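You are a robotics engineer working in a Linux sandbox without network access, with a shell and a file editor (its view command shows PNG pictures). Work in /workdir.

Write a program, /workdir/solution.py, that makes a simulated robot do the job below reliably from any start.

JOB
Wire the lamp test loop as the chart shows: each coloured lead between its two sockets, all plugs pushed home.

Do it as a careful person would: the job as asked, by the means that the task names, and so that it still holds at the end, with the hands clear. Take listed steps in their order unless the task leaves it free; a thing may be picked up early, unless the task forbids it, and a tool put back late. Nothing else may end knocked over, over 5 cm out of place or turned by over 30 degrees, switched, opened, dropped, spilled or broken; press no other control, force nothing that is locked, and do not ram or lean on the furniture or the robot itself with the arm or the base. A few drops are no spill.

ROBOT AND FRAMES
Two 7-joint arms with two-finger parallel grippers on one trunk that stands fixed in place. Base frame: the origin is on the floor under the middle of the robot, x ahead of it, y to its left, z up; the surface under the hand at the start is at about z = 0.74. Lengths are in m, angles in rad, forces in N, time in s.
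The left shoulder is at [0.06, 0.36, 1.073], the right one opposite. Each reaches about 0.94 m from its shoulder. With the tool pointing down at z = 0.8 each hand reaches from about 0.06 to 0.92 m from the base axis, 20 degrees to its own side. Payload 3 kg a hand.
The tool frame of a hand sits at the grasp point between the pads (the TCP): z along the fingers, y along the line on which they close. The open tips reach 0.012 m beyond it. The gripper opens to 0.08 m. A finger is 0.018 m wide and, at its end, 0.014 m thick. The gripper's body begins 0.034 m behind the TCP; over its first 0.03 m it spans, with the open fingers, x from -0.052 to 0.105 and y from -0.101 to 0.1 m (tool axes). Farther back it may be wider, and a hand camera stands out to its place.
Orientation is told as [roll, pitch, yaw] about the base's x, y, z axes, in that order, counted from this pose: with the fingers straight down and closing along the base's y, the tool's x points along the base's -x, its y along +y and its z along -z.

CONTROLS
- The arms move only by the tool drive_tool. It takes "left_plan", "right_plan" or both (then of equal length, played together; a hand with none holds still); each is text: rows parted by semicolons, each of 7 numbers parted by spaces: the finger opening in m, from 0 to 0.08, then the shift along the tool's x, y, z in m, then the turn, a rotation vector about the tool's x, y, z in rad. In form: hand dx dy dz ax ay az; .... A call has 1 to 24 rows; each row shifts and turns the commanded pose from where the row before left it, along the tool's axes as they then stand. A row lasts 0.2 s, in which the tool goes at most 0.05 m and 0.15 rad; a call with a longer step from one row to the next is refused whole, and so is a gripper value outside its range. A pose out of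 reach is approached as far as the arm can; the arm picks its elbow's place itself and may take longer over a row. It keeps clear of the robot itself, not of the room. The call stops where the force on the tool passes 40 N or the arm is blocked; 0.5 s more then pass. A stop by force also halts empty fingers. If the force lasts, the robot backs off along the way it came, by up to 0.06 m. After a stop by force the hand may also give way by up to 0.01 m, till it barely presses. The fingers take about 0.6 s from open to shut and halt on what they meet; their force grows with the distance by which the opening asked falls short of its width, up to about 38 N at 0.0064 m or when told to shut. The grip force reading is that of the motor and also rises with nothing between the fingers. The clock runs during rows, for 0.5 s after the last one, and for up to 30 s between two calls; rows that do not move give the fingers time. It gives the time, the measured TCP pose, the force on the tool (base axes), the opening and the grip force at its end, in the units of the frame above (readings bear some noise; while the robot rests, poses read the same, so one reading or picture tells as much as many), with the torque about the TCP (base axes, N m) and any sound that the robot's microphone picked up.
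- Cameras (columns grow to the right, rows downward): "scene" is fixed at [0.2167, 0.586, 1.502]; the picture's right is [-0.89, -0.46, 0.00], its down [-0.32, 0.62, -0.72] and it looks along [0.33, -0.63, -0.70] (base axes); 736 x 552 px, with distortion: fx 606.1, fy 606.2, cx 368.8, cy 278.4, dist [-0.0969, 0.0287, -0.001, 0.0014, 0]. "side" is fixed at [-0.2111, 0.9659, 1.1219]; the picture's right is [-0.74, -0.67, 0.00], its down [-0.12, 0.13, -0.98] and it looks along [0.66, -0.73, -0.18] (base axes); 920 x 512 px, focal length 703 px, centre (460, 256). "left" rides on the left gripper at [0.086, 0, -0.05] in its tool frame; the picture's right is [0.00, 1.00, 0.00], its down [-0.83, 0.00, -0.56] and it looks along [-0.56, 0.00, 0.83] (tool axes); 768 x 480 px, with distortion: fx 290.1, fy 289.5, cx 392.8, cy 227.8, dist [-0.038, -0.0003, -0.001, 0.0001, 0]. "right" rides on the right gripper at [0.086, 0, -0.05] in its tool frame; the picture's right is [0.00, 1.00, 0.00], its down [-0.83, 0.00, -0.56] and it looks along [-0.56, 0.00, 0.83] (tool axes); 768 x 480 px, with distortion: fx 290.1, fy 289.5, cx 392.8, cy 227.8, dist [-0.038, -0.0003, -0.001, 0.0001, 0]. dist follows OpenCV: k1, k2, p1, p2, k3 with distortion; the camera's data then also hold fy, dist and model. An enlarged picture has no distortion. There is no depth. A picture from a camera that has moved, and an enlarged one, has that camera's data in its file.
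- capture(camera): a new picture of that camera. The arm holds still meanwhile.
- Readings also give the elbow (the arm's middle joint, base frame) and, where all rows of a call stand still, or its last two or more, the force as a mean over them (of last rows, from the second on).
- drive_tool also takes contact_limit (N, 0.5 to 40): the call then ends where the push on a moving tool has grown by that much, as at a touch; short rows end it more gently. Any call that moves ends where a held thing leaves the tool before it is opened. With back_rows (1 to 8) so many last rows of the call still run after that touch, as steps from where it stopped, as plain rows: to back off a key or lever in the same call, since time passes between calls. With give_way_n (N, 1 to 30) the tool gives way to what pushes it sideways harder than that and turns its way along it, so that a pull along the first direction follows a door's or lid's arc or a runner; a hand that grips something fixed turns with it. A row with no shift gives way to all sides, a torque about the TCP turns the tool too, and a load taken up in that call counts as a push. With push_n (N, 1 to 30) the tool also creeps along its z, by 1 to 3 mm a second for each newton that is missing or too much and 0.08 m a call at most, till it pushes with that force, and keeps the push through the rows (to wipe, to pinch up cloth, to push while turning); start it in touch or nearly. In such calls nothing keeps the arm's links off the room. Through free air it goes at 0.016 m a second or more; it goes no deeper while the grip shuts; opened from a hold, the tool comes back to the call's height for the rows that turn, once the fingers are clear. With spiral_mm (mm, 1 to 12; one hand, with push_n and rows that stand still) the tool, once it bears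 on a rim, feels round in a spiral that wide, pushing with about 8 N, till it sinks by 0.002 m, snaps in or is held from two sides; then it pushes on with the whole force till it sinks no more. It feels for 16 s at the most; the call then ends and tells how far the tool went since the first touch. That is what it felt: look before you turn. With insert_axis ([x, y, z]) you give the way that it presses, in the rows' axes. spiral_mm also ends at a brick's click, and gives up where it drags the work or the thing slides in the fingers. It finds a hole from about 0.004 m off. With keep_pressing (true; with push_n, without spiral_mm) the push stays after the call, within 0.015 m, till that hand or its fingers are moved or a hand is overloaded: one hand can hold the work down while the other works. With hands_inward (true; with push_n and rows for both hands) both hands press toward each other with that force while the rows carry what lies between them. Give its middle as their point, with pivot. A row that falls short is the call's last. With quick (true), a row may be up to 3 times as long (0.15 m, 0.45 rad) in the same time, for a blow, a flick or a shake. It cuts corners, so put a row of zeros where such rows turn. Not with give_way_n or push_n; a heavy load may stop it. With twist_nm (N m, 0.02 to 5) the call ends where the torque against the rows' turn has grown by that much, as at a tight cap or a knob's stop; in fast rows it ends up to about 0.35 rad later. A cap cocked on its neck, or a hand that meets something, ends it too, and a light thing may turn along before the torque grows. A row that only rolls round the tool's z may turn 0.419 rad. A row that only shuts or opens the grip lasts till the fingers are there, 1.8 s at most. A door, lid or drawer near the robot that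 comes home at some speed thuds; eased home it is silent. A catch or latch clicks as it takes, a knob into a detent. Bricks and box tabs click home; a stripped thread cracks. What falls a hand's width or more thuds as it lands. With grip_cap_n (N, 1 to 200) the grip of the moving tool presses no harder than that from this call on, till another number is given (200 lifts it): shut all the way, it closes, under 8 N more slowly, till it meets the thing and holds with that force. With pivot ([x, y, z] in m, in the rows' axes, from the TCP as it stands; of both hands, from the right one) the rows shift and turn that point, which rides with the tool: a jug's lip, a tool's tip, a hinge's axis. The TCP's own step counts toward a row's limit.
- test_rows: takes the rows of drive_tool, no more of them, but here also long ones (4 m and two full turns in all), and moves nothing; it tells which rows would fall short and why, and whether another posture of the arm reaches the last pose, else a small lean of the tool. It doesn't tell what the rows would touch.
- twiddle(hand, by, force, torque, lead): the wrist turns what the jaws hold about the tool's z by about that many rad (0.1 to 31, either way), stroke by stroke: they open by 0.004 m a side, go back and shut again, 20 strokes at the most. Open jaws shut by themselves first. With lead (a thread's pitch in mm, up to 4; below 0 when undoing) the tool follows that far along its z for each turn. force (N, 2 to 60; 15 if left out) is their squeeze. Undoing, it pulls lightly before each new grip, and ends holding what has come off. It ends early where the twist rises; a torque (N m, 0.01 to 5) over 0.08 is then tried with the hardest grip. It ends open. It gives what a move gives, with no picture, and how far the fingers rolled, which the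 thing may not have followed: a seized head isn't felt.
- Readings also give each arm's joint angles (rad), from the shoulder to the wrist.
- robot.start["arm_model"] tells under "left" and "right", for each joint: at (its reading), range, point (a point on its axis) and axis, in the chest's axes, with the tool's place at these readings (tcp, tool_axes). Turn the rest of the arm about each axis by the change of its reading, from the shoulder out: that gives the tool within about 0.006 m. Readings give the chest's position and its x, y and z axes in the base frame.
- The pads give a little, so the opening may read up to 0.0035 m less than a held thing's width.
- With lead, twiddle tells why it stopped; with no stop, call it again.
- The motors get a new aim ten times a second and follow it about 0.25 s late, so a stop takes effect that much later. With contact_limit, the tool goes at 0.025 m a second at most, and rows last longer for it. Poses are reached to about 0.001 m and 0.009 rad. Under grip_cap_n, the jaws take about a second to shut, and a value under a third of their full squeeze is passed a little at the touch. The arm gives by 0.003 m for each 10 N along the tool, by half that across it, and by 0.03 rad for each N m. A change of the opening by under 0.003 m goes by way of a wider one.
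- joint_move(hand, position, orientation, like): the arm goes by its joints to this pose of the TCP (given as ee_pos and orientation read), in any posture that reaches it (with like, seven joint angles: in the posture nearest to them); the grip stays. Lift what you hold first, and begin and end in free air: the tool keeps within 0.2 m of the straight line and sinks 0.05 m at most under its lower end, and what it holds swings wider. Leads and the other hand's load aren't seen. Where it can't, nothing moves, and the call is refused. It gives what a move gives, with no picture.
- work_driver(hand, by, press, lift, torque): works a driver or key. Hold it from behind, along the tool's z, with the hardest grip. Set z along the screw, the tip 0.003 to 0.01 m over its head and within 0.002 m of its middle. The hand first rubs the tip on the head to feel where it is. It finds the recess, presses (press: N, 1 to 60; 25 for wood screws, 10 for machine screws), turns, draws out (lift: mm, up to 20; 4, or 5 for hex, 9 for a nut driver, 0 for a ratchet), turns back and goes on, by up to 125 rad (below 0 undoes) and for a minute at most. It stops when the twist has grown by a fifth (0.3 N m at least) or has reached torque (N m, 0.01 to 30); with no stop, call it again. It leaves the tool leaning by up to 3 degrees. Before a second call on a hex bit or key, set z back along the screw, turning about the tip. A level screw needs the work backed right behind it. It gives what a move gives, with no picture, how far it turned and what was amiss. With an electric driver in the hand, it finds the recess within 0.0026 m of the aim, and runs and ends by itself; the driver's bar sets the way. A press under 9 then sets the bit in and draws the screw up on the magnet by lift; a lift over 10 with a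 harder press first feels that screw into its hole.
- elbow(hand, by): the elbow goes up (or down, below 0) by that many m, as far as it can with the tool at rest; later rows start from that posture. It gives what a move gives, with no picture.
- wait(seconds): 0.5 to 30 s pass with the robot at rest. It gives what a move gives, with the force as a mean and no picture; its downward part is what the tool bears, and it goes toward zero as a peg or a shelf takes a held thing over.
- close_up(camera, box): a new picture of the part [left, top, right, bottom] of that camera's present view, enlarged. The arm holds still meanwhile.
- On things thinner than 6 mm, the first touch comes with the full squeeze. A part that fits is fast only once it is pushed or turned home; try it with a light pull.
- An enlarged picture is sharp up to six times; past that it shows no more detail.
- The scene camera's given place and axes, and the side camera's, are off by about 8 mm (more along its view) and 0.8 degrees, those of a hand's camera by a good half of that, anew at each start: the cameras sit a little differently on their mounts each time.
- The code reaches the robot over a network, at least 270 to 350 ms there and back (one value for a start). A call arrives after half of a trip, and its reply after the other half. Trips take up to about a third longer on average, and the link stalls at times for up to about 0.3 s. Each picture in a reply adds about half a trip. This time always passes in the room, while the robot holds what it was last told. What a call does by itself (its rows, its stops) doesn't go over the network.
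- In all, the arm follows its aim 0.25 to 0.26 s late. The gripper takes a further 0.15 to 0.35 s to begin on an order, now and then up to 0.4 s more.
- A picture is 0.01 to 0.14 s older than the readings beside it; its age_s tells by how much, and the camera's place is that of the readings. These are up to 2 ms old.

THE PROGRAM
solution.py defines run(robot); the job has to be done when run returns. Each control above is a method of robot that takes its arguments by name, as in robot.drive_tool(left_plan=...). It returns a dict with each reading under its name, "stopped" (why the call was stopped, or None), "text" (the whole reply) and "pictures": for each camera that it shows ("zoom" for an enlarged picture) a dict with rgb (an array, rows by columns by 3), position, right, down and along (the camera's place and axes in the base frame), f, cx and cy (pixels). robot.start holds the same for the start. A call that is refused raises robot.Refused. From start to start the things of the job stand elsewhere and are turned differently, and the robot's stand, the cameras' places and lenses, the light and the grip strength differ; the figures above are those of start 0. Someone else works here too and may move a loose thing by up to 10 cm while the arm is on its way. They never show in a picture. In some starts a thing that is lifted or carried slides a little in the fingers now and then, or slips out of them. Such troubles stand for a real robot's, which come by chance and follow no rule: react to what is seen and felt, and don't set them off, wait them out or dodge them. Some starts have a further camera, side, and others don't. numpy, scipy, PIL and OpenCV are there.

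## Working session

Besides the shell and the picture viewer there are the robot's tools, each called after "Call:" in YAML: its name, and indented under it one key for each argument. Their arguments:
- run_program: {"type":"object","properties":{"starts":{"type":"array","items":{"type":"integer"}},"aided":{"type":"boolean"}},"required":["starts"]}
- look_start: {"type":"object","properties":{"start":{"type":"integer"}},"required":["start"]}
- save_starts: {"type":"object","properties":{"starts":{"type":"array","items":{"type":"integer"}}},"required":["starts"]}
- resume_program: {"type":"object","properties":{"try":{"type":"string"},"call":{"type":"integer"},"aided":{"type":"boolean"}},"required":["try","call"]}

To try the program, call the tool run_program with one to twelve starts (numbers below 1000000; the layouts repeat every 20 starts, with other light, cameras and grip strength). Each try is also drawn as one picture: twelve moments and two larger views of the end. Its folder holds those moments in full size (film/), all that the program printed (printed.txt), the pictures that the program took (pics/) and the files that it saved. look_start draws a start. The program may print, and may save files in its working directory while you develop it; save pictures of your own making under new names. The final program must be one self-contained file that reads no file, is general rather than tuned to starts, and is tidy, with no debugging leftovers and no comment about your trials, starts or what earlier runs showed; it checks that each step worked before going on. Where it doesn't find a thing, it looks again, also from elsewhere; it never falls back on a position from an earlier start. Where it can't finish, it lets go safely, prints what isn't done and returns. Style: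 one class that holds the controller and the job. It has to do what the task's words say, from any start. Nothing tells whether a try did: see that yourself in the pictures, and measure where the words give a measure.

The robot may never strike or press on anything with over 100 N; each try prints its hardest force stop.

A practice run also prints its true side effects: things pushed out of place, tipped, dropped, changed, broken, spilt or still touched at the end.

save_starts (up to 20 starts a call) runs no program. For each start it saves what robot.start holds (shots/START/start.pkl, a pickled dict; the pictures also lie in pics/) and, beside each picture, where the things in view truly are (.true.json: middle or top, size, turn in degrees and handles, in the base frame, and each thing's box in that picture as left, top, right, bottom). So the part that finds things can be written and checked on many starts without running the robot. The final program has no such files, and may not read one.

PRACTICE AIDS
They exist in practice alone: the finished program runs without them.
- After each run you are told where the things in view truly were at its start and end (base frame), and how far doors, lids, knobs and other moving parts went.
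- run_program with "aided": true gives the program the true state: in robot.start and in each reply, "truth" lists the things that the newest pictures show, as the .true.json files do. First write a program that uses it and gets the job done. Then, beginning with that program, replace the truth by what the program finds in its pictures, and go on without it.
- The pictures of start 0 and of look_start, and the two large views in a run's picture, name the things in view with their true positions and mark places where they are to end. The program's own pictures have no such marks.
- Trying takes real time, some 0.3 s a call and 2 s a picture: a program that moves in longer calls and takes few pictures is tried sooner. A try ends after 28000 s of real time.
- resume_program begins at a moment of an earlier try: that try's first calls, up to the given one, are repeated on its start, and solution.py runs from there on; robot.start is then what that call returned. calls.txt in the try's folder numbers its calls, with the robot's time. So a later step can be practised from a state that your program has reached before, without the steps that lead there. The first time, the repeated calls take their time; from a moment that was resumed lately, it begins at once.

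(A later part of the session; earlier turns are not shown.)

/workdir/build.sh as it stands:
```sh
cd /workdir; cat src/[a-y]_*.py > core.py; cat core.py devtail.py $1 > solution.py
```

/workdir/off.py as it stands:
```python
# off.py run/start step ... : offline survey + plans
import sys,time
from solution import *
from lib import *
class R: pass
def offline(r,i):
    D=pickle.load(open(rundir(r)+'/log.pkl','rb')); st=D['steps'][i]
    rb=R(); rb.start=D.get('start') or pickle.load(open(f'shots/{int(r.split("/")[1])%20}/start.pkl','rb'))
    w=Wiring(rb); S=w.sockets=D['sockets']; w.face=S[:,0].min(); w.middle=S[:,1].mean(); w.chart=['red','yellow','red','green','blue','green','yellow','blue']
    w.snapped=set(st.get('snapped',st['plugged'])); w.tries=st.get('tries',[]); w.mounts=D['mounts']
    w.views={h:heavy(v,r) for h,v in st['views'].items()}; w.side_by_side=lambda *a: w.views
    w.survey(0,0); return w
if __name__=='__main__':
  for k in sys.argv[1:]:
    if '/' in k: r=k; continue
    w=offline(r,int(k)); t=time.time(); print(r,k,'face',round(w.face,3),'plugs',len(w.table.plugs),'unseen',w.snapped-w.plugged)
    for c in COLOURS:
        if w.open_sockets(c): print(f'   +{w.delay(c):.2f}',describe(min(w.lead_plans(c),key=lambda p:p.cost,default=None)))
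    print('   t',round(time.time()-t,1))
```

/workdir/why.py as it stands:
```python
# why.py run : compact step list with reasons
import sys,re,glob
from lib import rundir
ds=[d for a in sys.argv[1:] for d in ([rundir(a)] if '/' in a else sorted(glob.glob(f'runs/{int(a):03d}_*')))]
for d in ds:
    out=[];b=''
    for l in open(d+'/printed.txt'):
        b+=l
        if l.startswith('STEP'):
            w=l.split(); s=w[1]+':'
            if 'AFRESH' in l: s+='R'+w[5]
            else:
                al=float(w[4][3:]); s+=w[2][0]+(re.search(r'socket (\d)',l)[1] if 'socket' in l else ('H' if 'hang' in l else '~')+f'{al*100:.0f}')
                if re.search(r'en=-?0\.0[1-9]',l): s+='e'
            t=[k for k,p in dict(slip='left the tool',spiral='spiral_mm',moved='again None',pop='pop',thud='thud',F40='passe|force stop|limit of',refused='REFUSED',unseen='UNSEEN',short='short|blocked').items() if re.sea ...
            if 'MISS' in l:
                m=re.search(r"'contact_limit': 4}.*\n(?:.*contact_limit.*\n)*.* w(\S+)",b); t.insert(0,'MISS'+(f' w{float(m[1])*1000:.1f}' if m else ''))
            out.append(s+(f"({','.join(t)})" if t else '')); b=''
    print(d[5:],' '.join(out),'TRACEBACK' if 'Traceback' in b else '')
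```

```bash
cd /workdir && sed -n 271,510p src/e_job.py; cat devtail.py tail_dev.py
```

```text
        if len(plugs) < 2:
            plans += [plan for socket in self.snapped.intersection(self.sockets_of(colour))
                      for plan in self.drawing_plans(socket)]

        def total(plan):
            return plan.cost + (self.turn_cost(plan.grip.plug) if plan.grip.plug else 0.0)

        for along, plug in product((0.0, *np.arange(0.035, 0.28, 0.015)), plugs):
            if any(total(plan) < 1.35 + 4 * along for plan in plans):
                break
            for grip in self.grips(plug, along, 64 if along else 48):
                plans.append(self.sliding_plan(grip))
                if along > 0.12 and len(self.open_sockets(colour)) == 2:
                    plans.append(self.hanging_plan(grip))
        return min((plan for plan in plans if np.isfinite(plan.cost)), key=total, default=None)

    def delay(self, colour):
        """How well a lead can wait.

        First come those begun, then those that could be pushed off the table, and then the
        ones closest to the boxes, which more cables would make hardest to get at.
        """
        gaps = [self.face - plug.place[0] for plug in self.loose_plugs(colour)]
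        if len(gaps) < 2:
            return 0.0
        return 1.5 + (2.5 + 25 * min(gaps)) * (1 - ramp(max(gaps), 0.12, 0.16))

    def best_plan(self):
        plans = {colour: self.lead_plan(colour) for colour in COLOURS if self.open_sockets(colour)}
        costs = {colour: plan.cost + self.delay(colour) for colour, plan in plans.items() if plan}
        return plans[min(costs, key=costs.get)] if costs else None

    # ------------------------------------------------------------ handling

    def travel(self, hand, goal, *onward):
        """Go gently to a pose if the arm can then also go on from there; else by the joints."""
        if can_follow(self.arms[hand], self.joints(hand), [self.measured(hand), goal, *onward]):
            return self.move({hand: [goal]}, step=0.03)
        return self.swing(hand, goal)

    def aim_again(self, grip):
        """The grip's pose, put right by a close look from above; None if the lead has moved."""
        hand, plug, place = grip.hand, grip.plug, grip.pose[:2]
        flat = table_map(self.look_at(hand, [*place, TABLE], 2.5), place - 0.07, place + 0.07)
        if not grip.along:
            seen = fit_plug(flat, plug.colour, place, self.twins(plug))
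            if seen.score < 0.55 or abs(wrapped(seen.yaw - plug.yaw)) > 15 * DEG:
                return None
            shift = seen.place - place
        else:
            across = heading(grip.pose[3] - grip.skew + np.pi / 2)
            shifts = np.outer(np.arange(-0.012, 0.0121, CELL / 2), across)
            ridge = cv2.GaussianBlur(flat.masks[plug.colour], None, 2)
            values = map_values(ridge, flat.origin, place + shifts)
            if values.max() < 0.3:
                return None
            shift = shifts[np.argmax(values - 20 * np.linalg.norm(shifts, axis=1))]
        goal = shifted(grip.pose, [*shift, 0])
        return goal if self.clearance(goal, grip.opening) > 0.002 else None

    def holds(self, grip):
        least, most = (0.0005, 0.006) if grip.along else (0.0095, 0.0135)
        return least < self.state[f"{grip.hand}_width"] < most

    def take(self, grip):
        """Shut a hand on a plug or cable, and note how much too high it came to rest."""
        hand = grip.hand
        if not (self.park(OTHER[hand]) and self.swing(hand, at_height(grip.pose, CARRY_HEIGHT))):
            return False
        goal = self.aim_again(grip) if grip.plug else grip.pose
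        if goal is None:
            return False
        self.opening[hand] = grip.opening
        entry = shifted(goal, grip.slide)
        care = {"contact_limit": 8} if self.clearance(entry, WIDE) < 0.012 else {}
        if not self.move({hand: [at_height(entry, CARRY_HEIGHT), shifted(entry, 0.016 * EZ)]},
                         step=0.015, settle=1, **care):
            return False
        if grip.slide.any() and not self.move({hand: [shifted(p, 0.003 * EZ) for p in (entry, goal)]},
                                              step=0.003, settle=1, contact_limit=5):
            return False
        self.nudge(hand, goal[:3] + 0.0005 * EZ - self.measured(hand)[:3], step=0.0025, ease=True,
                   contact_limit=4)
        self.set_fingers(hand, 0.0)
        grip.rise = self.measured(hand)[2] - goal[2]
        return self.holds(grip)

    def carry(self, grip, goal):
        """Lift what a hand holds, take it over a pose and lower it there."""
        hand = grip.hand
        return (self.move({hand: [at_height(self.measured(hand), CARRY_HEIGHT)]}, step=0.02)
                and self.travel(hand, at_height(goal, CARRY_HEIGHT), goal) and self.holds(grip)
                and self.move({hand: [goal]}, step=0.015, settle=2) and self.holds(grip))

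    def hand_over(self, plan):
        return self.carry(plan.grip, shifted(plan.goal, 0.004 * EZ))

    def slide(self, plan):
        hand = plan.grip.hand
        return self.move({hand: slide_path(self.measured(hand), plan.goal)}, settle=1, contact_limit=4)

    def hang_and_lay(self, plan):
        """Lift the held cable till both plugs hang free, then lower it while drawing it along."""
        hand, low = plan.grip.hand, shifted(plan.goal, 0.012 * EZ)
        high = at_height(self.measured(hand), plan.top[2] - TABLE)
        return (self.move({hand: [shifted(high, (plan.top[0] - high[0]) * EX)]}, contact_limit=5)
                and self.travel(hand, plan.top, low)
                and self.move({hand: [plan.top]}, settle=8)
                and self.move({hand: [low]}, step=0.015, settle=1))

    def heard_snap(self):
        return "snap" in self.state["text"]

    def push_home(self, hand, seat):
        way = seat[0] + 0.008 - self.measured(hand)[0]
        self.nudge(hand, way * EX, step=0.001, contact_limit=20)
        return self.heard_snap()

    def insert(self, hand, seat):
        """Push the held plug into the socket ahead; True once it is heard to snap home."""
        self.nudge(hand, (PIN + 0.014) * EX, step=0.002, contact_limit=6)
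        if not self.heard_snap() and self.measured(hand)[0] < seat[0] - 0.010:
            axis = (EX @ self.measured_axes(hand)).tolist()
            self.play({hand: np.zeros((4, 6))}, push_n=18, spiral_mm=5, insert_axis=axis)
        if self.heard_snap():
            return True
        if self.measured(hand)[0] < seat[0] - 0.010:
            return False
        if self.push_home(hand, seat):
            return True
        # The pin is partly in but jams: let the hole straighten the plug, and grip it anew.
        self.set_fingers(hand, 0.018)
        self.move({hand: [pose((self.measured(hand)[0] - 0.002, *seat[1:3]), *seat[3:])]}, settle=2)
        self.set_fingers(hand, 0.0)
        return self.push_home(hand, seat)

    def plug_in(self, plan):
        """Carry the held plug to its socket and push it home."""
        hand = plan.grip.hand
        seat = shifted(self.seat_pose(plan.socket, plan.grip.pose[4]), plan.grip.rise * EZ)
        before = shifted(seat, -(PIN + 0.012) * EX)
        if not self.carry(plan.grip, shifted(before, -0.02 * EX)):
            return False
        self.nudge(hand, before[:3] - self.measured(hand)[:3], step=0.01, settle=2)
        self.nudge(hand, (seat[:3] - self.measured(hand)[:3]) * [0, 1, 1])
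        if self.insert(hand, seat):
            self.snapped.add(plan.socket)
            return True
        self.nudge(hand, -0.04 * EX)
        return False

    def lay_afresh(self, plan):
        """Draw the held plug, lift its lead till a loose end hangs free, lay it down and plug in.

        An end that isn't on the table is lifted from beyond the edge, lest it catch there.
        """
        hand, colour = plan.grip.hand, self.chart[plan.socket]
        self.nudge(hand, -0.04 * EX, step=0.003)
        self.snapped.discard(plan.socket)
        self.plugged.discard(plan.socket)
        if len(self.open_sockets(colour)) == 2:
            low = at_height(self.measured(hand), CARRY_HEIGHT)
            path = [low, plan.top]
            if not any(plug.place[0] > self.table.edge for plug in self.loose_plugs(colour)):
                path.insert(1, shifted(plan.top, [self.table.edge - plan.top[0], 0, 0.05]))
            self.move({hand: path}, settle=5, contact_limit=5)
            self.move({hand: [low]}, step=0.015)
        return self.holds(plan.grip) and self.plug_in(plan)

    def put_down(self, hand, grip=None):
        """Lay what a hand may still hold in the air on the table, away from boxes and edge."""
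        here = self.measured(hand)
        rest = touch_height(here[4]) + 0.008
        if self.opening[hand] or self.state[f"{hand}_width"] < 0.0005 or here[2] < TABLE + rest + 0.015:
            return
        goal = self.resting_pose(grip)[0] if grip and grip.plug and not grip.along else None
        if goal is None or not self.carry(grip, at_height(goal, rest)):
            over = self.measured(hand)
            over[0] = np.clip(over[0], self.table.edge + 0.08, self.face - 0.125)
            self.move({hand: [over, at_height(over, rest)]}, contact_limit=8)

    def let_go(self, hand):
        """Open the fingers a little and lift the hand clear."""
        if not self.opening[hand]:
            self.set_fingers(hand, min(WIDE, self.state[f"{hand}_width"] + 0.014))
        here = self.measured(hand)
        if here[2] < TABLE + CARRY_HEIGHT - 0.01:
            clear = shifted(here, [-0.008 * (here[0] > self.face - 0.03), 0, 0.03])
            self.move({hand: [clear, at_height(clear, CARRY_HEIGHT + 0.02)]}, step=0.02)

    # ------------------------------------------------------------ the job

    def next_plan(self):
        """Look the table over, again from elsewhere if a plug isn't seen, and choose a step."""
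        seated = self.plugged
        for aside, height in ((0.0, 0.235), (0.08, 0.27), (-0.06, 0.25)):
            self.survey(aside, height)
            plan = self.best_plan()
            all_seen = len(self.plugged) + len(self.table.plugs) == SOCKET_COUNT
            if seated <= self.plugged and (all_seen or (plan and plan.grip.plug)):
                break
        return plan

    def carry_out(self, plan):
        grip = plan.grip
        worked = self.take(grip) and plan.act(plan)
        self.tries.append((grip.pose[:2], 0.3 if worked else 0.7))
        if not worked:
            self.put_down(grip.hand, grip)
        self.let_go(grip.hand)

    def wire(self):
        """Do the job; returns what is left undone, or None."""
        if not self.find_sockets():
            return "the sockets were not found, so no lead is plugged in"
        if not self.read_chart():
            return "the chart could not be read, so no lead is plugged in"
        while (plan := self.next_plan()) and len(self.tries) < STEP_LIMIT:
            self.carry_out(plan)
        missing = [f"the {colour} lead is not in socket {k + 1} from the left"
                   for k, colour in enumerate(self.chart) if k not in self.plugged]
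        return "; ".join(missing) or None

    def run(self):
        try:
            undone = self.wire()
        except self.robot.Refused as refusal:
            undone = f"{SOCKET_COUNT - len(self.snapped)} plugs are not in; a call was refused: {refusal}"
        for hand in SIDE:
            self.put_down(hand)
            self.let_go(hand)
            self.park(hand)
        print(f"Not done: {undone}." if undone else "All four leads are plugged in as the chart shows.")

import pickle,time,traceback
np.set_printoptions(precision=4,suppress=True,linewidth=170)
class Spy:
    def __init__(s,r): s.r=r; s.start=r.start; s.Refused=r.Refused; s.n=0; s.np=0
    def __getattr__(s,name):
        f=getattr(s.r,name)
        def g(**k):
            s.n+=1
            try: o=f(**k)
            except s.Refused as e:
                print(f'  #{s.n} {name} REFUSED',e,{a:b for a,b in k.items() if 'plan' not in a}); raise
            if name in('capture','close_up'):
                s.np+=1
                for p in o['pictures'].values(): p['n']=s.np
                print(f'  #{s.n} pic{s.np}',k['camera']); return o
            hs=[h for h in SIDE if k.get('hand')==h or h+'_plan' in k]
            extra=[l for l in o['text'].split('\n') if l and not l.startswith(('left_','right_','chest','time','stop')) and 'allow' not in l]
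            print(f"  #{s.n} {name[:5]} t={o.get('time_s')}",*[f"{h[0]} {o[h+'_ee_pos']} o{np.round(np.array(o[h+'_orientation'])/DEG).astype(int)} F{o[h+'_contact_force']} w{o[h+'_width']} e{o[h+'_elbow'][1]}" for h in hs],{a:b for a,b in k.items() if a in('contact_limit','push_n','spiral_mm')} or '',short(o['stopped']),extra or '')
            return o
        return g
def light(v):
    p={k:x for k,x in v.picture.items() if k!='rgb'}
    return SimpleNamespace(**{**vars(v),'picture':p})
def describe(plan):
    if plan is None: return 'NO PLAN'
    g=plan.grip
    if g.plug is None: return f"AFRESH {g.hand} socket {plan.socket} top {plan.top[:3].round(3)} cost={plan.cost:.2f}"
    return f"{g.plug.colour} {g.hand[0]} al={g.along:.3f} at {g.pose[:2].round(3)} yaw={g.pose[3]/DEG:.0f} sk={g.skew/DEG:.0f} en={g.slide[:2]@heading(g.plug.yaw):.2f} {plan.act.__name__} l={g.pose[4]/DEG:.0f} c={plan.cost:.2f}/{g.cost:.2f} -> "+(f"socket {plan.socket}" if hasattr(plan,'socket') else f"{plan.goal[:2].round(3)} yaw={plan.goal[3]/DEG:.0f}")
def slim(p): return SimpleNamespace(**{k:v for k,v in vars(p).items() if k not in('others','free')})
def short(t):
    if not t: return ''
    t=t.split('; the commanded')[0].replace('stopped in row ','STOP r').replace(' (left hand)','').replace(' (right hand)','')
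    return t.replace('the force on the tool changed by as much as was asked','touch').replace(' (the readings are from after the stop)','')

class Dev(Wiring):
    def __init__(s,r):
        super().__init__(r); st=dict(r.start); st['pictures']={c:{k:v for k,v in p.items() if k!='rgb'} for c,p in st['pictures'].items()}
        s.D={'steps':[],'start':st}
    def side_by_side(s,*a): s.views=super().side_by_side(*a); return s.views
    def read_chart(s):
        s.D.update(sockets=s.sockets,mounts=s.mounts,n0=s.robot.np); r=super().read_chart(); print('CHART',s.chart,round(s.face,4),round(s.middle,4)); return r
    def survey(s,*a):
        super().survey(*a)
        s.D['steps'].append(dict(views={h:light(v) for h,v in s.views.items()},plugs=[slim(p) for p in s.table.plugs],plugged=set(s.plugged),snapped=set(s.snapped),tries=list(s.tries),call=s.robot.n,grip=None))
        if s.plugged!=s.snapped: print('UNSEEN',s.snapped-s.plugged)
    def aim_again(s,g):
        r=super().aim_again(g); print('   again',None if r is None else ((r-g.pose)[:2]*1000).round(1)); return r
    def carry_out(s,plan):
        super().carry_out(plan); miss=s.tries[-1][1]>.5
        print(f"STEP {len(s.D['steps'])-1}",describe(plan),'MISS' if miss else '')
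        s.D['steps'][-1].update(grip=plan.grip.pose,goal=s.sockets[plan.socket] if hasattr(plan,'socket') else plan.goal,miss=miss)
    def run(s):
        try: super().run()
        except Exception: traceback.print_exc(file=__import__('sys').stdout)
        pickle.dump(s.D,open('log.pkl','wb'))
        print(' '*2600); print('RESULT',len(s.tries),'steps',sum(c>.5 for _,c in s.tries),'misses',sorted(s.plugged))
def run(robot): Dev(Spy(robot)).run()
```

```bash
cd /workdir && sed -i 's/describe(min(w.lead_plans(c),key=lambda p:p.cost,default=None))/describe(w.lead_plan(c))/' off.py && ./build.sh tail_dev.py 2>/dev/null || bash build.sh tail_dev.py; python3 off.py 9/30 0 5 15 17 14/21 0 14/22 0 6 7 11 12 24 14/24 0 14/25 0 7 8 14/27 0 6 2>&1 | sed 's/ l=15//; s/ en=0.00//; s/ en=-0.00//'
```

```text
9/30 0 face 0.785 plugs 8 unseen set()
   +4.73 red r al=0.080 at [ 0.7   -0.207] yaw=44 sk=-40 slide c=2.08/0.24 -> [ 0.7   -0.127] yaw=-2
   +1.50 yellow r al=0.000 at [0.562 0.08 ] yaw=-80 sk=0 plug_in c=0.52/0.12 -> socket 6
   +1.50 green r al=0.000 at [ 0.609 -0.053] yaw=80 sk=0 plug_in c=0.36/0.04 -> socket 5
   +4.47 blue l al=0.065 at [0.725 0.181] yaw=-44 sk=40 slide l=20 c=2.14/0.28 -> [0.667 0.166] yaw=-99
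   t 4.4
9/30 5 face 0.785 plugs 4 unseen set()
   +4.73 red r al=0.215 at [ 0.678 -0.338] yaw=76 sk=-8 hang_and_lay c=2.49/0.05 -> [ 0.625 -0.04 ] yaw=-95
   +4.47 blue l al=0.065 at [0.725 0.182] yaw=-46 sk=40 slide l=20 c=2.02/0.28 -> [0.655 0.182] yaw=-105
   t 4.8
9/30 15 face 0.785 plugs 2 unseen set()
   +4.45 blue l al=0.200 at [0.687 0.311] yaw=98 sk=0 hang_and_lay c=2.83/0.20 -> [ 0.625 -0.14 ] yaw=-93
   t 2.9
9/30 17 face 0.785 plugs 2 unseen set()
   +1.50 blue r al=0.065 at [ 0.541 -0.199] yaw=97 sk=-32 slide c=2.05/0.23 -> [ 0.605 -0.263] yaw=111
   t 3.4
14/21 0 face 0.685 plugs 8 unseen set()
   +4.93 red r al=0.080 at [ 0.597 -0.145] yaw=46 sk=-40 slide c=2.13/0.29 -> [ 0.597 -0.065] yaw=-2
   +1.50 yellow l al=0.000 at [0.491 0.134] yaw=-90 sk=0 plug_in c=0.70/0.04 -> socket 1
   +1.50 green r al=0.000 at [0.498 0.014] yaw=100 sk=0 plug_in c=0.33/0.05 -> socket 5
   +4.65 blue l al=0.080 at [0.629 0.211] yaw=-27 sk=56 slide l=20 c=2.34/0.48 -> [0.608 0.134] yaw=5
   t 2.3
14/22 0 face 0.734 plugs 8 unseen set()
   +5.00 red r al=0.000 at [ 0.657 -0.071] yaw=-40 sk=16 slide l=20 c=1.84/0.32 -> [ 0.601 -0.014] yaw=-52
   +1.50 yellow l al=0.000 at [0.509 0.173] yaw=-62 sk=0 plug_in c=0.57/0.04 -> socket 1
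   +1.50 green r al=0.000 at [ 0.557 -0.083] yaw=84 sk=0 plug_in c=0.26/0.04 -> socket 3
   +4.62 blue l al=0.050 at [0.669 0.128] yaw=-30 sk=64 slide c=2.18/0.54 -> [0.611 0.113] yaw=-110
   t 1.7
14/22 6 face 0.734 plugs 5 unseen set()
   +1.50 yellow l al=0.000 at [0.508 0.174] yaw=-62 sk=0 plug_in c=0.57/0.04 -> socket 1
   +0.00 AFRESH left socket 5 top [0.666 0.066 1.29 ] cost=2.80
   +4.62 blue l al=0.200 at [0.678 0.278] yaw=-78 sk=16 hang_and_lay c=2.47/0.07 -> [0.594 0.17 ] yaw=-75
   t 2.6
14/22 7 face 0.734 plugs 5 unseen set()
   +1.50 yellow l al=0.000 at [0.508 0.173] yaw=-62 sk=0 plug_in c=0.57/0.04 -> socket 1
   +0.00 AFRESH left socket 5 top [0.666 0.066 1.29 ] cost=2.80
   +4.62 blue l al=0.200 at [0.678 0.278] yaw=-78 sk=16 hang_and_lay c=2.47/0.07 -> [0.594 0.17 ] yaw=-75
   t 2.6
14/22 11 face 0.734 plugs 6 unseen {5}
   +1.50 yellow l al=0.000 at [0.508 0.174] yaw=-62 sk=0 plug_in c=0.57/0.04 -> socket 1
   +5.90 green r al=0.000 at [ 0.607 -0.084] yaw=-14 sk=0 en=0.05 plug_in c=2.71/2.54 -> socket 3
   +4.62 blue l al=0.200 at [0.678 0.278] yaw=-78 sk=16 hang_and_lay c=2.47/0.07 -> [0.594 0.17 ] yaw=-75
   t 2.9
14/22 12 face 0.734 plugs 5 unseen {5}
   +0.00 yellow l al=0.035 at [0.579 0.225] yaw=-58 sk=0 slide c=1.66/0.04 -> [0.544 0.164] yaw=-75
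   +5.90 green r al=0.000 at [ 0.607 -0.084] yaw=-14 sk=0 en=0.05 plug_in c=2.71/2.54 -> socket 3
   +4.62 blue l al=0.200 at [0.678 0.278] yaw=-78 sk=16 hang_and_lay c=2.47/0.07 -> [0.594 0.17 ] yaw=-75
   t 3.0
14/22 24 face 0.734 plugs 4 unseen set()
   +1.96 green r al=0.000 at [ 0.577 -0.259] yaw=-44 sk=0 en=0.05 plug_in c=2.24/2.24 -> socket 5
   +4.62 blue l al=0.215 at [0.679 0.292] yaw=-91 sk=8 hang_and_lay c=2.72/0.05 -> [ 0.574 -0.03 ] yaw=92
   t 2.4
14/24 0 face 0.634 plugs 8 unseen set()
   +5.25 red r al=0.000 at [ 0.543 -0.149] yaw=-48 sk=24 slide c=1.73/0.37 -> [ 0.503 -0.149] yaw=-61
   +1.50 yellow l al=0.000 at [0.406 0.107] yaw=-106 sk=0 plug_in c=0.37/0.04 -> socket 1
   +1.50 green r al=0.000 at [0.413 0.009] yaw=86 sk=0 plug_in c=0.33/0.05 -> socket 5
   +5.45 blue r al=0.000 at [0.537 0.043] yaw=-56 sk=8 plug_in c=0.50/0.10 -> socket 7
   t 0.5
14/25 0 face 0.684 plugs 8 unseen set()
   +5.10 red r al=0.035 at [ 0.591 -0.184] yaw=48 sk=-32 slide c=1.63/0.17 -> [ 0.561 -0.184] yaw=89
   +1.50 yellow l al=0.000 at [0.463 0.166] yaw=-76 sk=0 plug_in c=0.56/0.04 -> socket 1
   +1.50 green r al=0.000 at [0.473 0.008] yaw=60 sk=0 plug_in c=0.40/0.05 -> socket 5
   +4.55 blue l al=0.000 at [0.623 0.029] yaw=28 sk=-32 slide l=20 c=2.02/0.58 -> [0.565 0.045] yaw=44
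   t 1.3
14/25 7 face 0.684 plugs 4 unseen set()
   +1.50 yellow l al=0.000 at [0.463 0.166] yaw=-76 sk=0 plug_in c=0.56/0.04 -> socket 1
   +4.57 blue l al=0.155 at [0.631 0.177] yaw=-9 sk=64 hang_and_lay l=20 c=3.14/0.61 -> [0.544 0.211] yaw=-7
   t 1.3
14/25 8 face 0.684 plugs 3 unseen set()
   +0.00 yellow l al=0.035 at [0.504 0.213] yaw=-82 sk=0 slide c=2.20/0.04 -> [0.504 0.243] yaw=-81
   +4.55 blue l al=0.230 at [0.631 0.251] yaw=10 sk=-56 hang_and_lay l=20 c=7.49/5.00 -> [0.524 0.271] yaw=11
   t 1.7
14/27 0 face 0.683 plugs 8 unseen set()
   +5.57 red r al=0.000 at [ 0.578 -0.111] yaw=66 sk=-8 plug_in c=0.94/0.06 -> socket 2
   +1.50 yellow l al=0.000 at [0.462 0.134] yaw=-98 sk=0 plug_in c=0.63/0.04 -> socket 1
   +1.50 green r al=0.000 at [ 0.493 -0.012] yaw=84 sk=0 plug_in c=0.41/0.04 -> socket 5
   +5.60 blue r al=0.000 at [0.584 0.108] yaw=-60 sk=8 plug_in c=0.89/0.49 -> socket 7
   t 0.2
14/27 6 face 0.683 plugs 5 unseen set()
   +0.00 red l al=0.080 at [0.52  0.214] yaw=27 sk=-8 slide c=2.43/0.05 -> [0.52  0.184] yaw=49
   +1.50 yellow l al=0.000 at [0.461 0.133] yaw=-94 sk=0 plug_in c=0.20/0.04 -> socket 1
   +1.50 green r al=0.000 at [ 0.507 -0.023] yaw=42 sk=0 en=0.05 plug_in c=3.13/2.82 -> socket 5
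   t 1.6
```

Call:
run_program:
  starts: [21,22,25,27,50]

```text
start 21: the program ran to its end; ended at 867 s after 335 calls; force stops 0; side effects: none; picture: runs/015_start21/film.png
truly, at the start (base frame, m): red test lead middle [0.615, -0.21, 0.743]; red banana plug middle [0.605, -0.054, 0.746], turned 89.0 degrees; red banana plug middle [0.649, -0.058, 0.746], turned 68.0 degrees; yellow test lead middle [0.514, 0.277, 0.743]; yellow banana plug middle [0.491, 0.123, 0.746], turned 111.0 degrees; yellow banana plug middle [0.534, 0.123, 0.746], turned 90.0 degrees; blue test lead middle [0.643, 0.267, 0.743]; blue banana plug middle [0.614, 0.122, 0.746], turned 80.0 degrees; blue banana plug middle [0.657, 0.109, 0.746], turned 81.0 degrees; green test lead middle [0.544, -0.125, 0.743]; green banana plug middle [0.496, 0.023, 0.746], turned 102.0 degrees; green banana plug middle [0.54, 0.03, 0.746], turned 76.0 degrees; opal round bulb middle [0.68, 0.434, 0.783], turned 90.0 degrees; brown bulb holder middle [0.54, 0.445, 0.765], turned 90.0 degrees; amber round bulb middle [0.68, 0.506, 0.783], turned 90.0 degrees; black bulb holder middle [0.54, 0.515, 0.765], turned 90.0 degrees
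truly, at the end (base frame, m): red test lead middle [0.527, 0.163, 0.763]; red banana plug middle [0.676, 0.094, 0.782], turned -143.0 degrees; red banana plug middle [0.676, 0.242, 0.782], turned 122.0 degrees; yellow test lead middle [0.611, -0.022, 0.773]; yellow banana plug middle [0.676, -0.202, 0.782], turned -108.0 degrees; yellow banana plug middle [0.676, 0.182, 0.782], turned -96.0 degrees; blue test lead middle [0.601, -0.166, 0.779]; blue banana plug middle [0.676, -0.262, 0.782], turned 84.0 degrees; blue banana plug middle [0.676, -0.054, 0.782], turned 90.0 degrees; green test lead middle [0.538, -0.04, 0.755]; green banana plug middle [0.676, -0.114, 0.782], turned 67.0 degrees; green banana plug middle [0.676, 0.034, 0.782], turned 16.0 degrees; brown bulb holder middle [0.54, 0.445, 0.765], turned 90.0 degrees; black bulb holder middle [0.54, 0.515, 0.765], turned 90.0 degrees; cream bulb holder middle [0.54, 0.585, 0.765], turned 90.0 degrees; opal round bulb middle [0.68, 0.434, 0.783], turned 90.0 degrees
                                                                                                                                                                                                                                                                                                                                                                                                                                                                                                                                                                                                                                                                                                                                                                                                                                                                                                                                                                                                                                                                                                                                                                                                                                                                                                                                                                                                          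                                                                                                                                                                                                                                                                                                                                                                                                                                                                                                                                                                                                                                                                                                                                                                                                                                                                                                                                                                                                                                                                                                                                       
RESULT 16 steps 0 misses [0, 1, 2, 3, 4, 5, 6, 7]

start 22: the program ran to its end; ended at 643 s after 264 calls; force stops 0; side effects: none; picture: runs/015_start22/film.png
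truly, at the start (base frame, m): red test lead middle [0.705, -0.195, 0.743]; red banana plug middle [0.652, -0.062, 0.746], turned 135.0 degrees; red banana plug middle [0.689, -0.037, 0.746], turned 95.0 degrees; yellow test lead middle [0.476, 0.313, 0.724]; yellow banana plug middle [0.514, 0.164, 0.746], turned -153.0 degrees; yellow banana plug middle [0.551, 0.185, 0.746], turned -150.0 degrees; blue test lead middle [0.701, 0.22, 0.743]; blue banana plug middle [0.665, 0.068, 0.746], turned 85.0 degrees; blue banana plug middle [0.709, 0.064, 0.746], turned 74.0 degrees; green test lead middle [0.562, -0.228, 0.743]; green banana plug middle [0.559, -0.072, 0.746], turned 86.0 degrees; green banana plug middle [0.603, -0.077, 0.746], turned 59.0 degrees; brown bulb holder middle [0.59, 0.445, 0.765], turned 90.0 degrees; opal round bulb middle [0.73, 0.434, 0.783], turned 90.0 degrees; black bulb holder middle [0.59, 0.515, 0.765], turned 90.0 degrees
truly, at the end (base frame, m): red test lead middle [0.589, 0.164, 0.756]; red banana plug middle [0.726, 0.094, 0.782], turned 54.0 degrees; red banana plug middle [0.726, 0.242, 0.782], turned 113.0 degrees; yellow test lead middle [0.638, -0.009, 0.768]; yellow banana plug middle [0.726, 0.182, 0.782], turned -90.0 degrees; yellow banana plug middle [0.726, -0.202, 0.782], turned -71.0 degrees; blue test lead middle [0.584, -0.149, 0.76]; blue banana plug middle [0.726, -0.054, 0.782], turned -89.0 degrees; blue banana plug middle [0.726, -0.262, 0.782], turned -2.0 degrees; green test lead middle [0.579, -0.039, 0.754]; green banana plug middle [0.726, 0.034, 0.782], turned 51.0 degrees; green banana plug middle [0.726, -0.114, 0.782], turned -24.0 degrees; brown bulb holder middle [0.59, 0.445, 0.765],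 turned 90.0 degrees; black bulb holder middle [0.59, 0.515, 0.765], turned 90.0 degrees; cream bulb holder middle [0.59, 0.585, 0.765], turned 90.0 degrees; opal round bulb middle [0.73, 0.434, 0.783], turned 90.0 degrees
                                                                                                                                                                                                                                                                                                                                                                                                                                                                                                                                                                                                                                                                                                                                                                                                                                                                                                                                                                                                                                                                                                                                                                                                                                                                                                                                                                                                                                                                                                                                                                                                                                                                                                                                                                                                                                                                                                                                                                                                                                                                                                                                                                                                                                                                 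                                                                                                                                                                                                                                                                                
RESULT 13 steps 2 misses [0, 1, 2, 3, 4, 5, 6, 7]

start 25: the program ran to its end; ended at 767 s after 307 calls; force stops 0; side effects: none; picture: runs/015_start25/film.png
truly, at the start (base frame, m): red test lead middle [0.598, -0.295, 0.743]; red banana plug middle [0.598, -0.139, 0.746], turned 85.0 degrees; red banana plug middle [0.641, -0.145, 0.746], turned 64.0 degrees; yellow test lead middle [0.45, 0.311, 0.742]; yellow banana plug middle [0.465, 0.156, 0.746], turned 175.0 degrees; yellow banana plug middle [0.508, 0.166, 0.746], turned 177.0 degrees; blue test lead middle [0.659, 0.157, 0.743]; blue banana plug middle [0.618, 0.021, 0.746], turned 59.0 degrees; blue banana plug middle [0.656, -0.001, 0.746], turned 80.0 degrees; green test lead middle [0.437, -0.13, 0.728]; green banana plug middle [0.478, 0.018, 0.746], turned -30.0 degrees; green banana plug middle [0.517, -0.004, 0.746], turned -30.0 degrees; opal round bulb middle [0.68, 0.434, 0.783], turned 90.0 degrees; brown bulb holder middle [0.54, 0.445, 0.765], turned 90.0 degrees; amber round bulb middle [0.68, 0.506, 0.783], turned 90.0 degrees; bulb rack middle [0.68, 0.506, 0.753], turned -90.0 degrees
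truly, at the end (base frame, m): red test lead middle [0.548, 0.203, 0.772]; red banana plug middle [0.676, 0.094, 0.782], turned 71.0 degrees; red banana plug middle [0.676, 0.242, 0.782], turned 85.0 degrees; yellow test lead middle [0.588, -0.01, 0.767]; yellow banana plug middle [0.676, 0.182, 0.782], turned 99.0 degrees; yellow banana plug middle [0.676, -0.202, 0.782], turned 148.0 degrees; blue test lead middle [0.55, -0.16, 0.761]; blue banana plug middle [0.676, -0.054, 0.782], turned -153.0 degrees; blue banana plug middle [0.676, -0.262, 0.782], turned 92.0 degrees; green test lead middle [0.538, -0.04, 0.756]; green banana plug middle [0.676, -0.114, 0.782], turned -90.0 degrees; green banana plug middle [0.676, 0.034, 0.782], turned 81.0 degrees; brown bulb holder middle [0.54, 0.445, 0.765], turned 90.0 degrees; black bulb holder middle [0.54, 0.515, 0.765], turned 90.0 degrees; cream bulb holder middle [0.54, 0.585, 0.765], turned 90.0 degrees; opal round bulb middle [0.68, 0.434, 0.783], turned 90.0 degrees
                                                                                                                                                                                                                                                                                                                                                                                                                                                                                                                                                                                                                                                                                                                                                                                                                                                                                                                                                                                                                                                                                                                                                                                                                                                                                                                                                                                                               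                                                                                                                                                                                                                                                                                                                                                                                                                                                                                                                                                                                                                                                                                                                                                                                                                                                                                                                                                                                                                                                                                                                                  
RESULT 15 steps 2 misses [0, 1, 2, 3, 4, 5, 6, 7]

start 27: the program ran to its end; ended at 576 s after 242 calls; force stops 0; side effects: none; picture: runs/015_start27/film.png
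truly, at the start (base frame, m): red test lead middle [0.56, -0.255, 0.743]; red banana plug middle [0.582, -0.101, 0.746], turned 77.0 degrees; red banana plug middle [0.624, -0.114, 0.746], turned 56.0 degrees; yellow test lead middle [0.501, 0.274, 0.743]; yellow banana plug middle [0.461, 0.123, 0.746], turned 160.0 degrees; yellow banana plug middle [0.506, 0.118, 0.746], turned 173.0 degrees; blue test lead middle [0.557, 0.245, 0.743]; blue banana plug middle [0.589, 0.098, 0.746], turned 46.0 degrees; blue banana plug middle [0.623, 0.098, 0.746], turned 93.0 degrees; green test lead middle [0.5, -0.158, 0.743]; green banana plug middle [0.495, -0.002, 0.746], turned 86.0 degrees; green banana plug middle [0.539, -0.007, 0.746], turned 60.0 degrees; opal round bulb middle [0.68, 0.434, 0.783], turned 90.0 degrees; brown bulb holder middle [0.54, 0.445, 0.765], turned 90.0 degrees; amber round bulb middle [0.68, 0.506, 0.783], turned 90.0 degrees; wiring chart middle [0.969, -0.012, 0.873], turned -100.0 degrees
truly, at the end (base frame, m): red test lead middle [0.54, 0.169, 0.76]; red banana plug middle [0.676, 0.094, 0.782], turned 155.0 degrees; red banana plug middle [0.676, 0.242, 0.782], turned 90.0 degrees; yellow test lead middle [0.573, -0.018, 0.758]; yellow banana plug middle [0.676, 0.182, 0.782], turned 123.0 degrees; yellow banana plug middle [0.676, -0.202, 0.782], turned -92.0 degrees; blue test lead middle [0.564, -0.143, 0.758]; blue banana plug middle [0.676, -0.054, 0.782], turned 77.0 degrees; blue banana plug middle [0.676, -0.262, 0.782], turned 168.0 degrees; green test lead middle [0.537, -0.041, 0.755]; green banana plug middle [0.676, -0.114, 0.782], turned 68.0 degrees; green banana plug middle [0.676, 0.034, 0.782], turned -21.0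 degrees; brown bulb holder middle [0.54, 0.445, 0.765], turned 90.0 degrees; black bulb holder middle [0.54, 0.515, 0.765], turned 90.0 degrees; cream bulb holder middle [0.54, 0.585, 0.765], turned 90.0 degrees; opal round bulb middle [0.68, 0.434, 0.783], turned 90.0 degrees
                                                                                                                                                                                                                                                                                                                                                                                                                                                                                                                                                                                                                                                                                                                                                                                                                                                                                                                                                                                                                                                                                                                                                                                                                                                                                                                                                                                                                                                                                                                                                                                                                                                                                                                                                                                                                                                                                                                                                                                                                                                                                                                                                                                                         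                                                                                                                                                                                                                                                                                                                                        
RESULT 11 steps 0 misses [0, 1, 2, 3, 4, 5, 6, 7]

start 50: the program ran to its end; ended at 677 s after 264 calls; force stops 0; side effects: none; picture: runs/015_start50/film.png
truly, at the start (base frame, m): red test lead middle [0.713, -0.272, 0.743]; red banana plug middle [0.713, -0.116, 0.746], turned 85.0 degrees; red banana plug middle [0.757, -0.122, 0.746], turned 64.0 degrees; yellow test lead middle [0.556, 0.226, 0.742]; yellow banana plug middle [0.564, 0.069, 0.746], turned 155.0 degrees; yellow banana plug middle [0.607, 0.078, 0.746], turned 123.0 degrees; blue test lead middle [0.731, 0.255, 0.743]; blue banana plug middle [0.721, 0.107, 0.746], turned 89.0 degrees; blue banana plug middle [0.765, 0.1, 0.746], turned 89.0 degrees; green test lead middle [0.607, -0.199, 0.743]; green banana plug middle [0.61, -0.043, 0.746], turned 83.0 degrees; green banana plug middle [0.654, -0.05, 0.746], turned 57.0 degrees; brown bulb holder middle [0.64, 0.395, 0.765], turned 90.0 degrees; opal round bulb middle [0.78, 0.384, 0.783], turned 90.0 degrees; black bulb holder middle [0.64, 0.465, 0.765], turned 90.0 degrees
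truly, at the end (base frame, m): red test lead middle [0.638, 0.134, 0.759]; red banana plug middle [0.776, 0.192, 0.782], turned 91.0 degrees; red banana plug middle [0.776, 0.044, 0.782], turned -134.0 degrees; yellow test lead middle [0.664, -0.06, 0.764]; yellow banana plug middle [0.776, -0.252, 0.782], turned -175.0 degrees; yellow banana plug middle [0.776, 0.132, 0.782], turned -80.0 degrees; blue test lead middle [0.674, -0.215, 0.759]; blue banana plug middle [0.776, -0.312, 0.782], turned -91.0 degrees; blue banana plug middle [0.776, -0.104, 0.782], turned -90.0 degrees; green test lead middle [0.638, -0.094, 0.756]; green banana plug middle [0.776, -0.164, 0.782], turned -79.0 degrees; green banana plug middle [0.776, -0.016, 0.782], turned 36.0 degrees; brown bulb holder middle [0.64, 0.395, 0.765], turned 90.0 degrees; black bulb holder middle [0.64, 0.465, 0.765], turned 90.0 degrees; cream bulb holder middle [0.64, 0.535, 0.765], turned 90.0 degrees
                                                                                                                                                                                                                                                                                                                                                                                                                                                                                                                                                                                                                                                                                                                                                                                                                                                                                                                                                                                                                                                                                                                                                                                                                                                                                                                                                                                                                                                                         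                                                                                                                                                                                                                                                                                                                                                                                                                                                                                                                                                                                                                                                                                                                                                                                                                                                                                                                                                                                                                                                                        
RESULT 13 steps 0 misses [0, 1, 2, 3, 4, 5, 6, 7]
```

```bash
cd /workdir && rm -rf tmp/src_v3 && cp -r src tmp/src_v3 && python3 why.py 15 | sed 's/ l=15//; s/ en=0.00//; s/ en=-0.00//' | cut -c1-170
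```

```text
015_start21 0:g5 1:g3 2:y6(spiral) 3:y~4 5:R6(pop) 6:y~5 7:R6(spiral,pop) 8:y1 9:bH17 10:b4 11:b7 12:rH22 13:r0e 14:r~4 15:r~4 16:r2 
015_start22 0:g3 1:g5(spiral) 2:y1 3:y~6 4:y6(spiral) 5:bH20 6:b7 7:b4 8:r~0(MISS w2.7) 9:rH24(MISS w0.0) 10:rH24 11:r0 12:r2 
015_start25 0:g5(spiral) 1:g3 2:y1(spiral) 3:y6(spiral) 4:r~5 5:r2(spiral) 6:R2(pop) 7:r0 8:bH23(MISS w2.8) 9:bH23 10:b4(MISS w0.3) 11:b4(spiral) 12:b~4 13:b~5 14:b7 
015_start27 0:g5 1:g3(spiral) 2:y1(spiral) 3:y6 4:b7(spiral) 5:b4 6:rH23 7:r~0 8:r2 9:R2(spiral,pop) 10:r0 
015_start50 0:g5(spiral) 1:g3 2:y6(spiral) 3:y1 4:b~6 5:b~0 6:b7(spiral) 7:b~4 8:b4(spiral) 9:rH22 10:r0 11:r~8 12:r2(spiral) 
```

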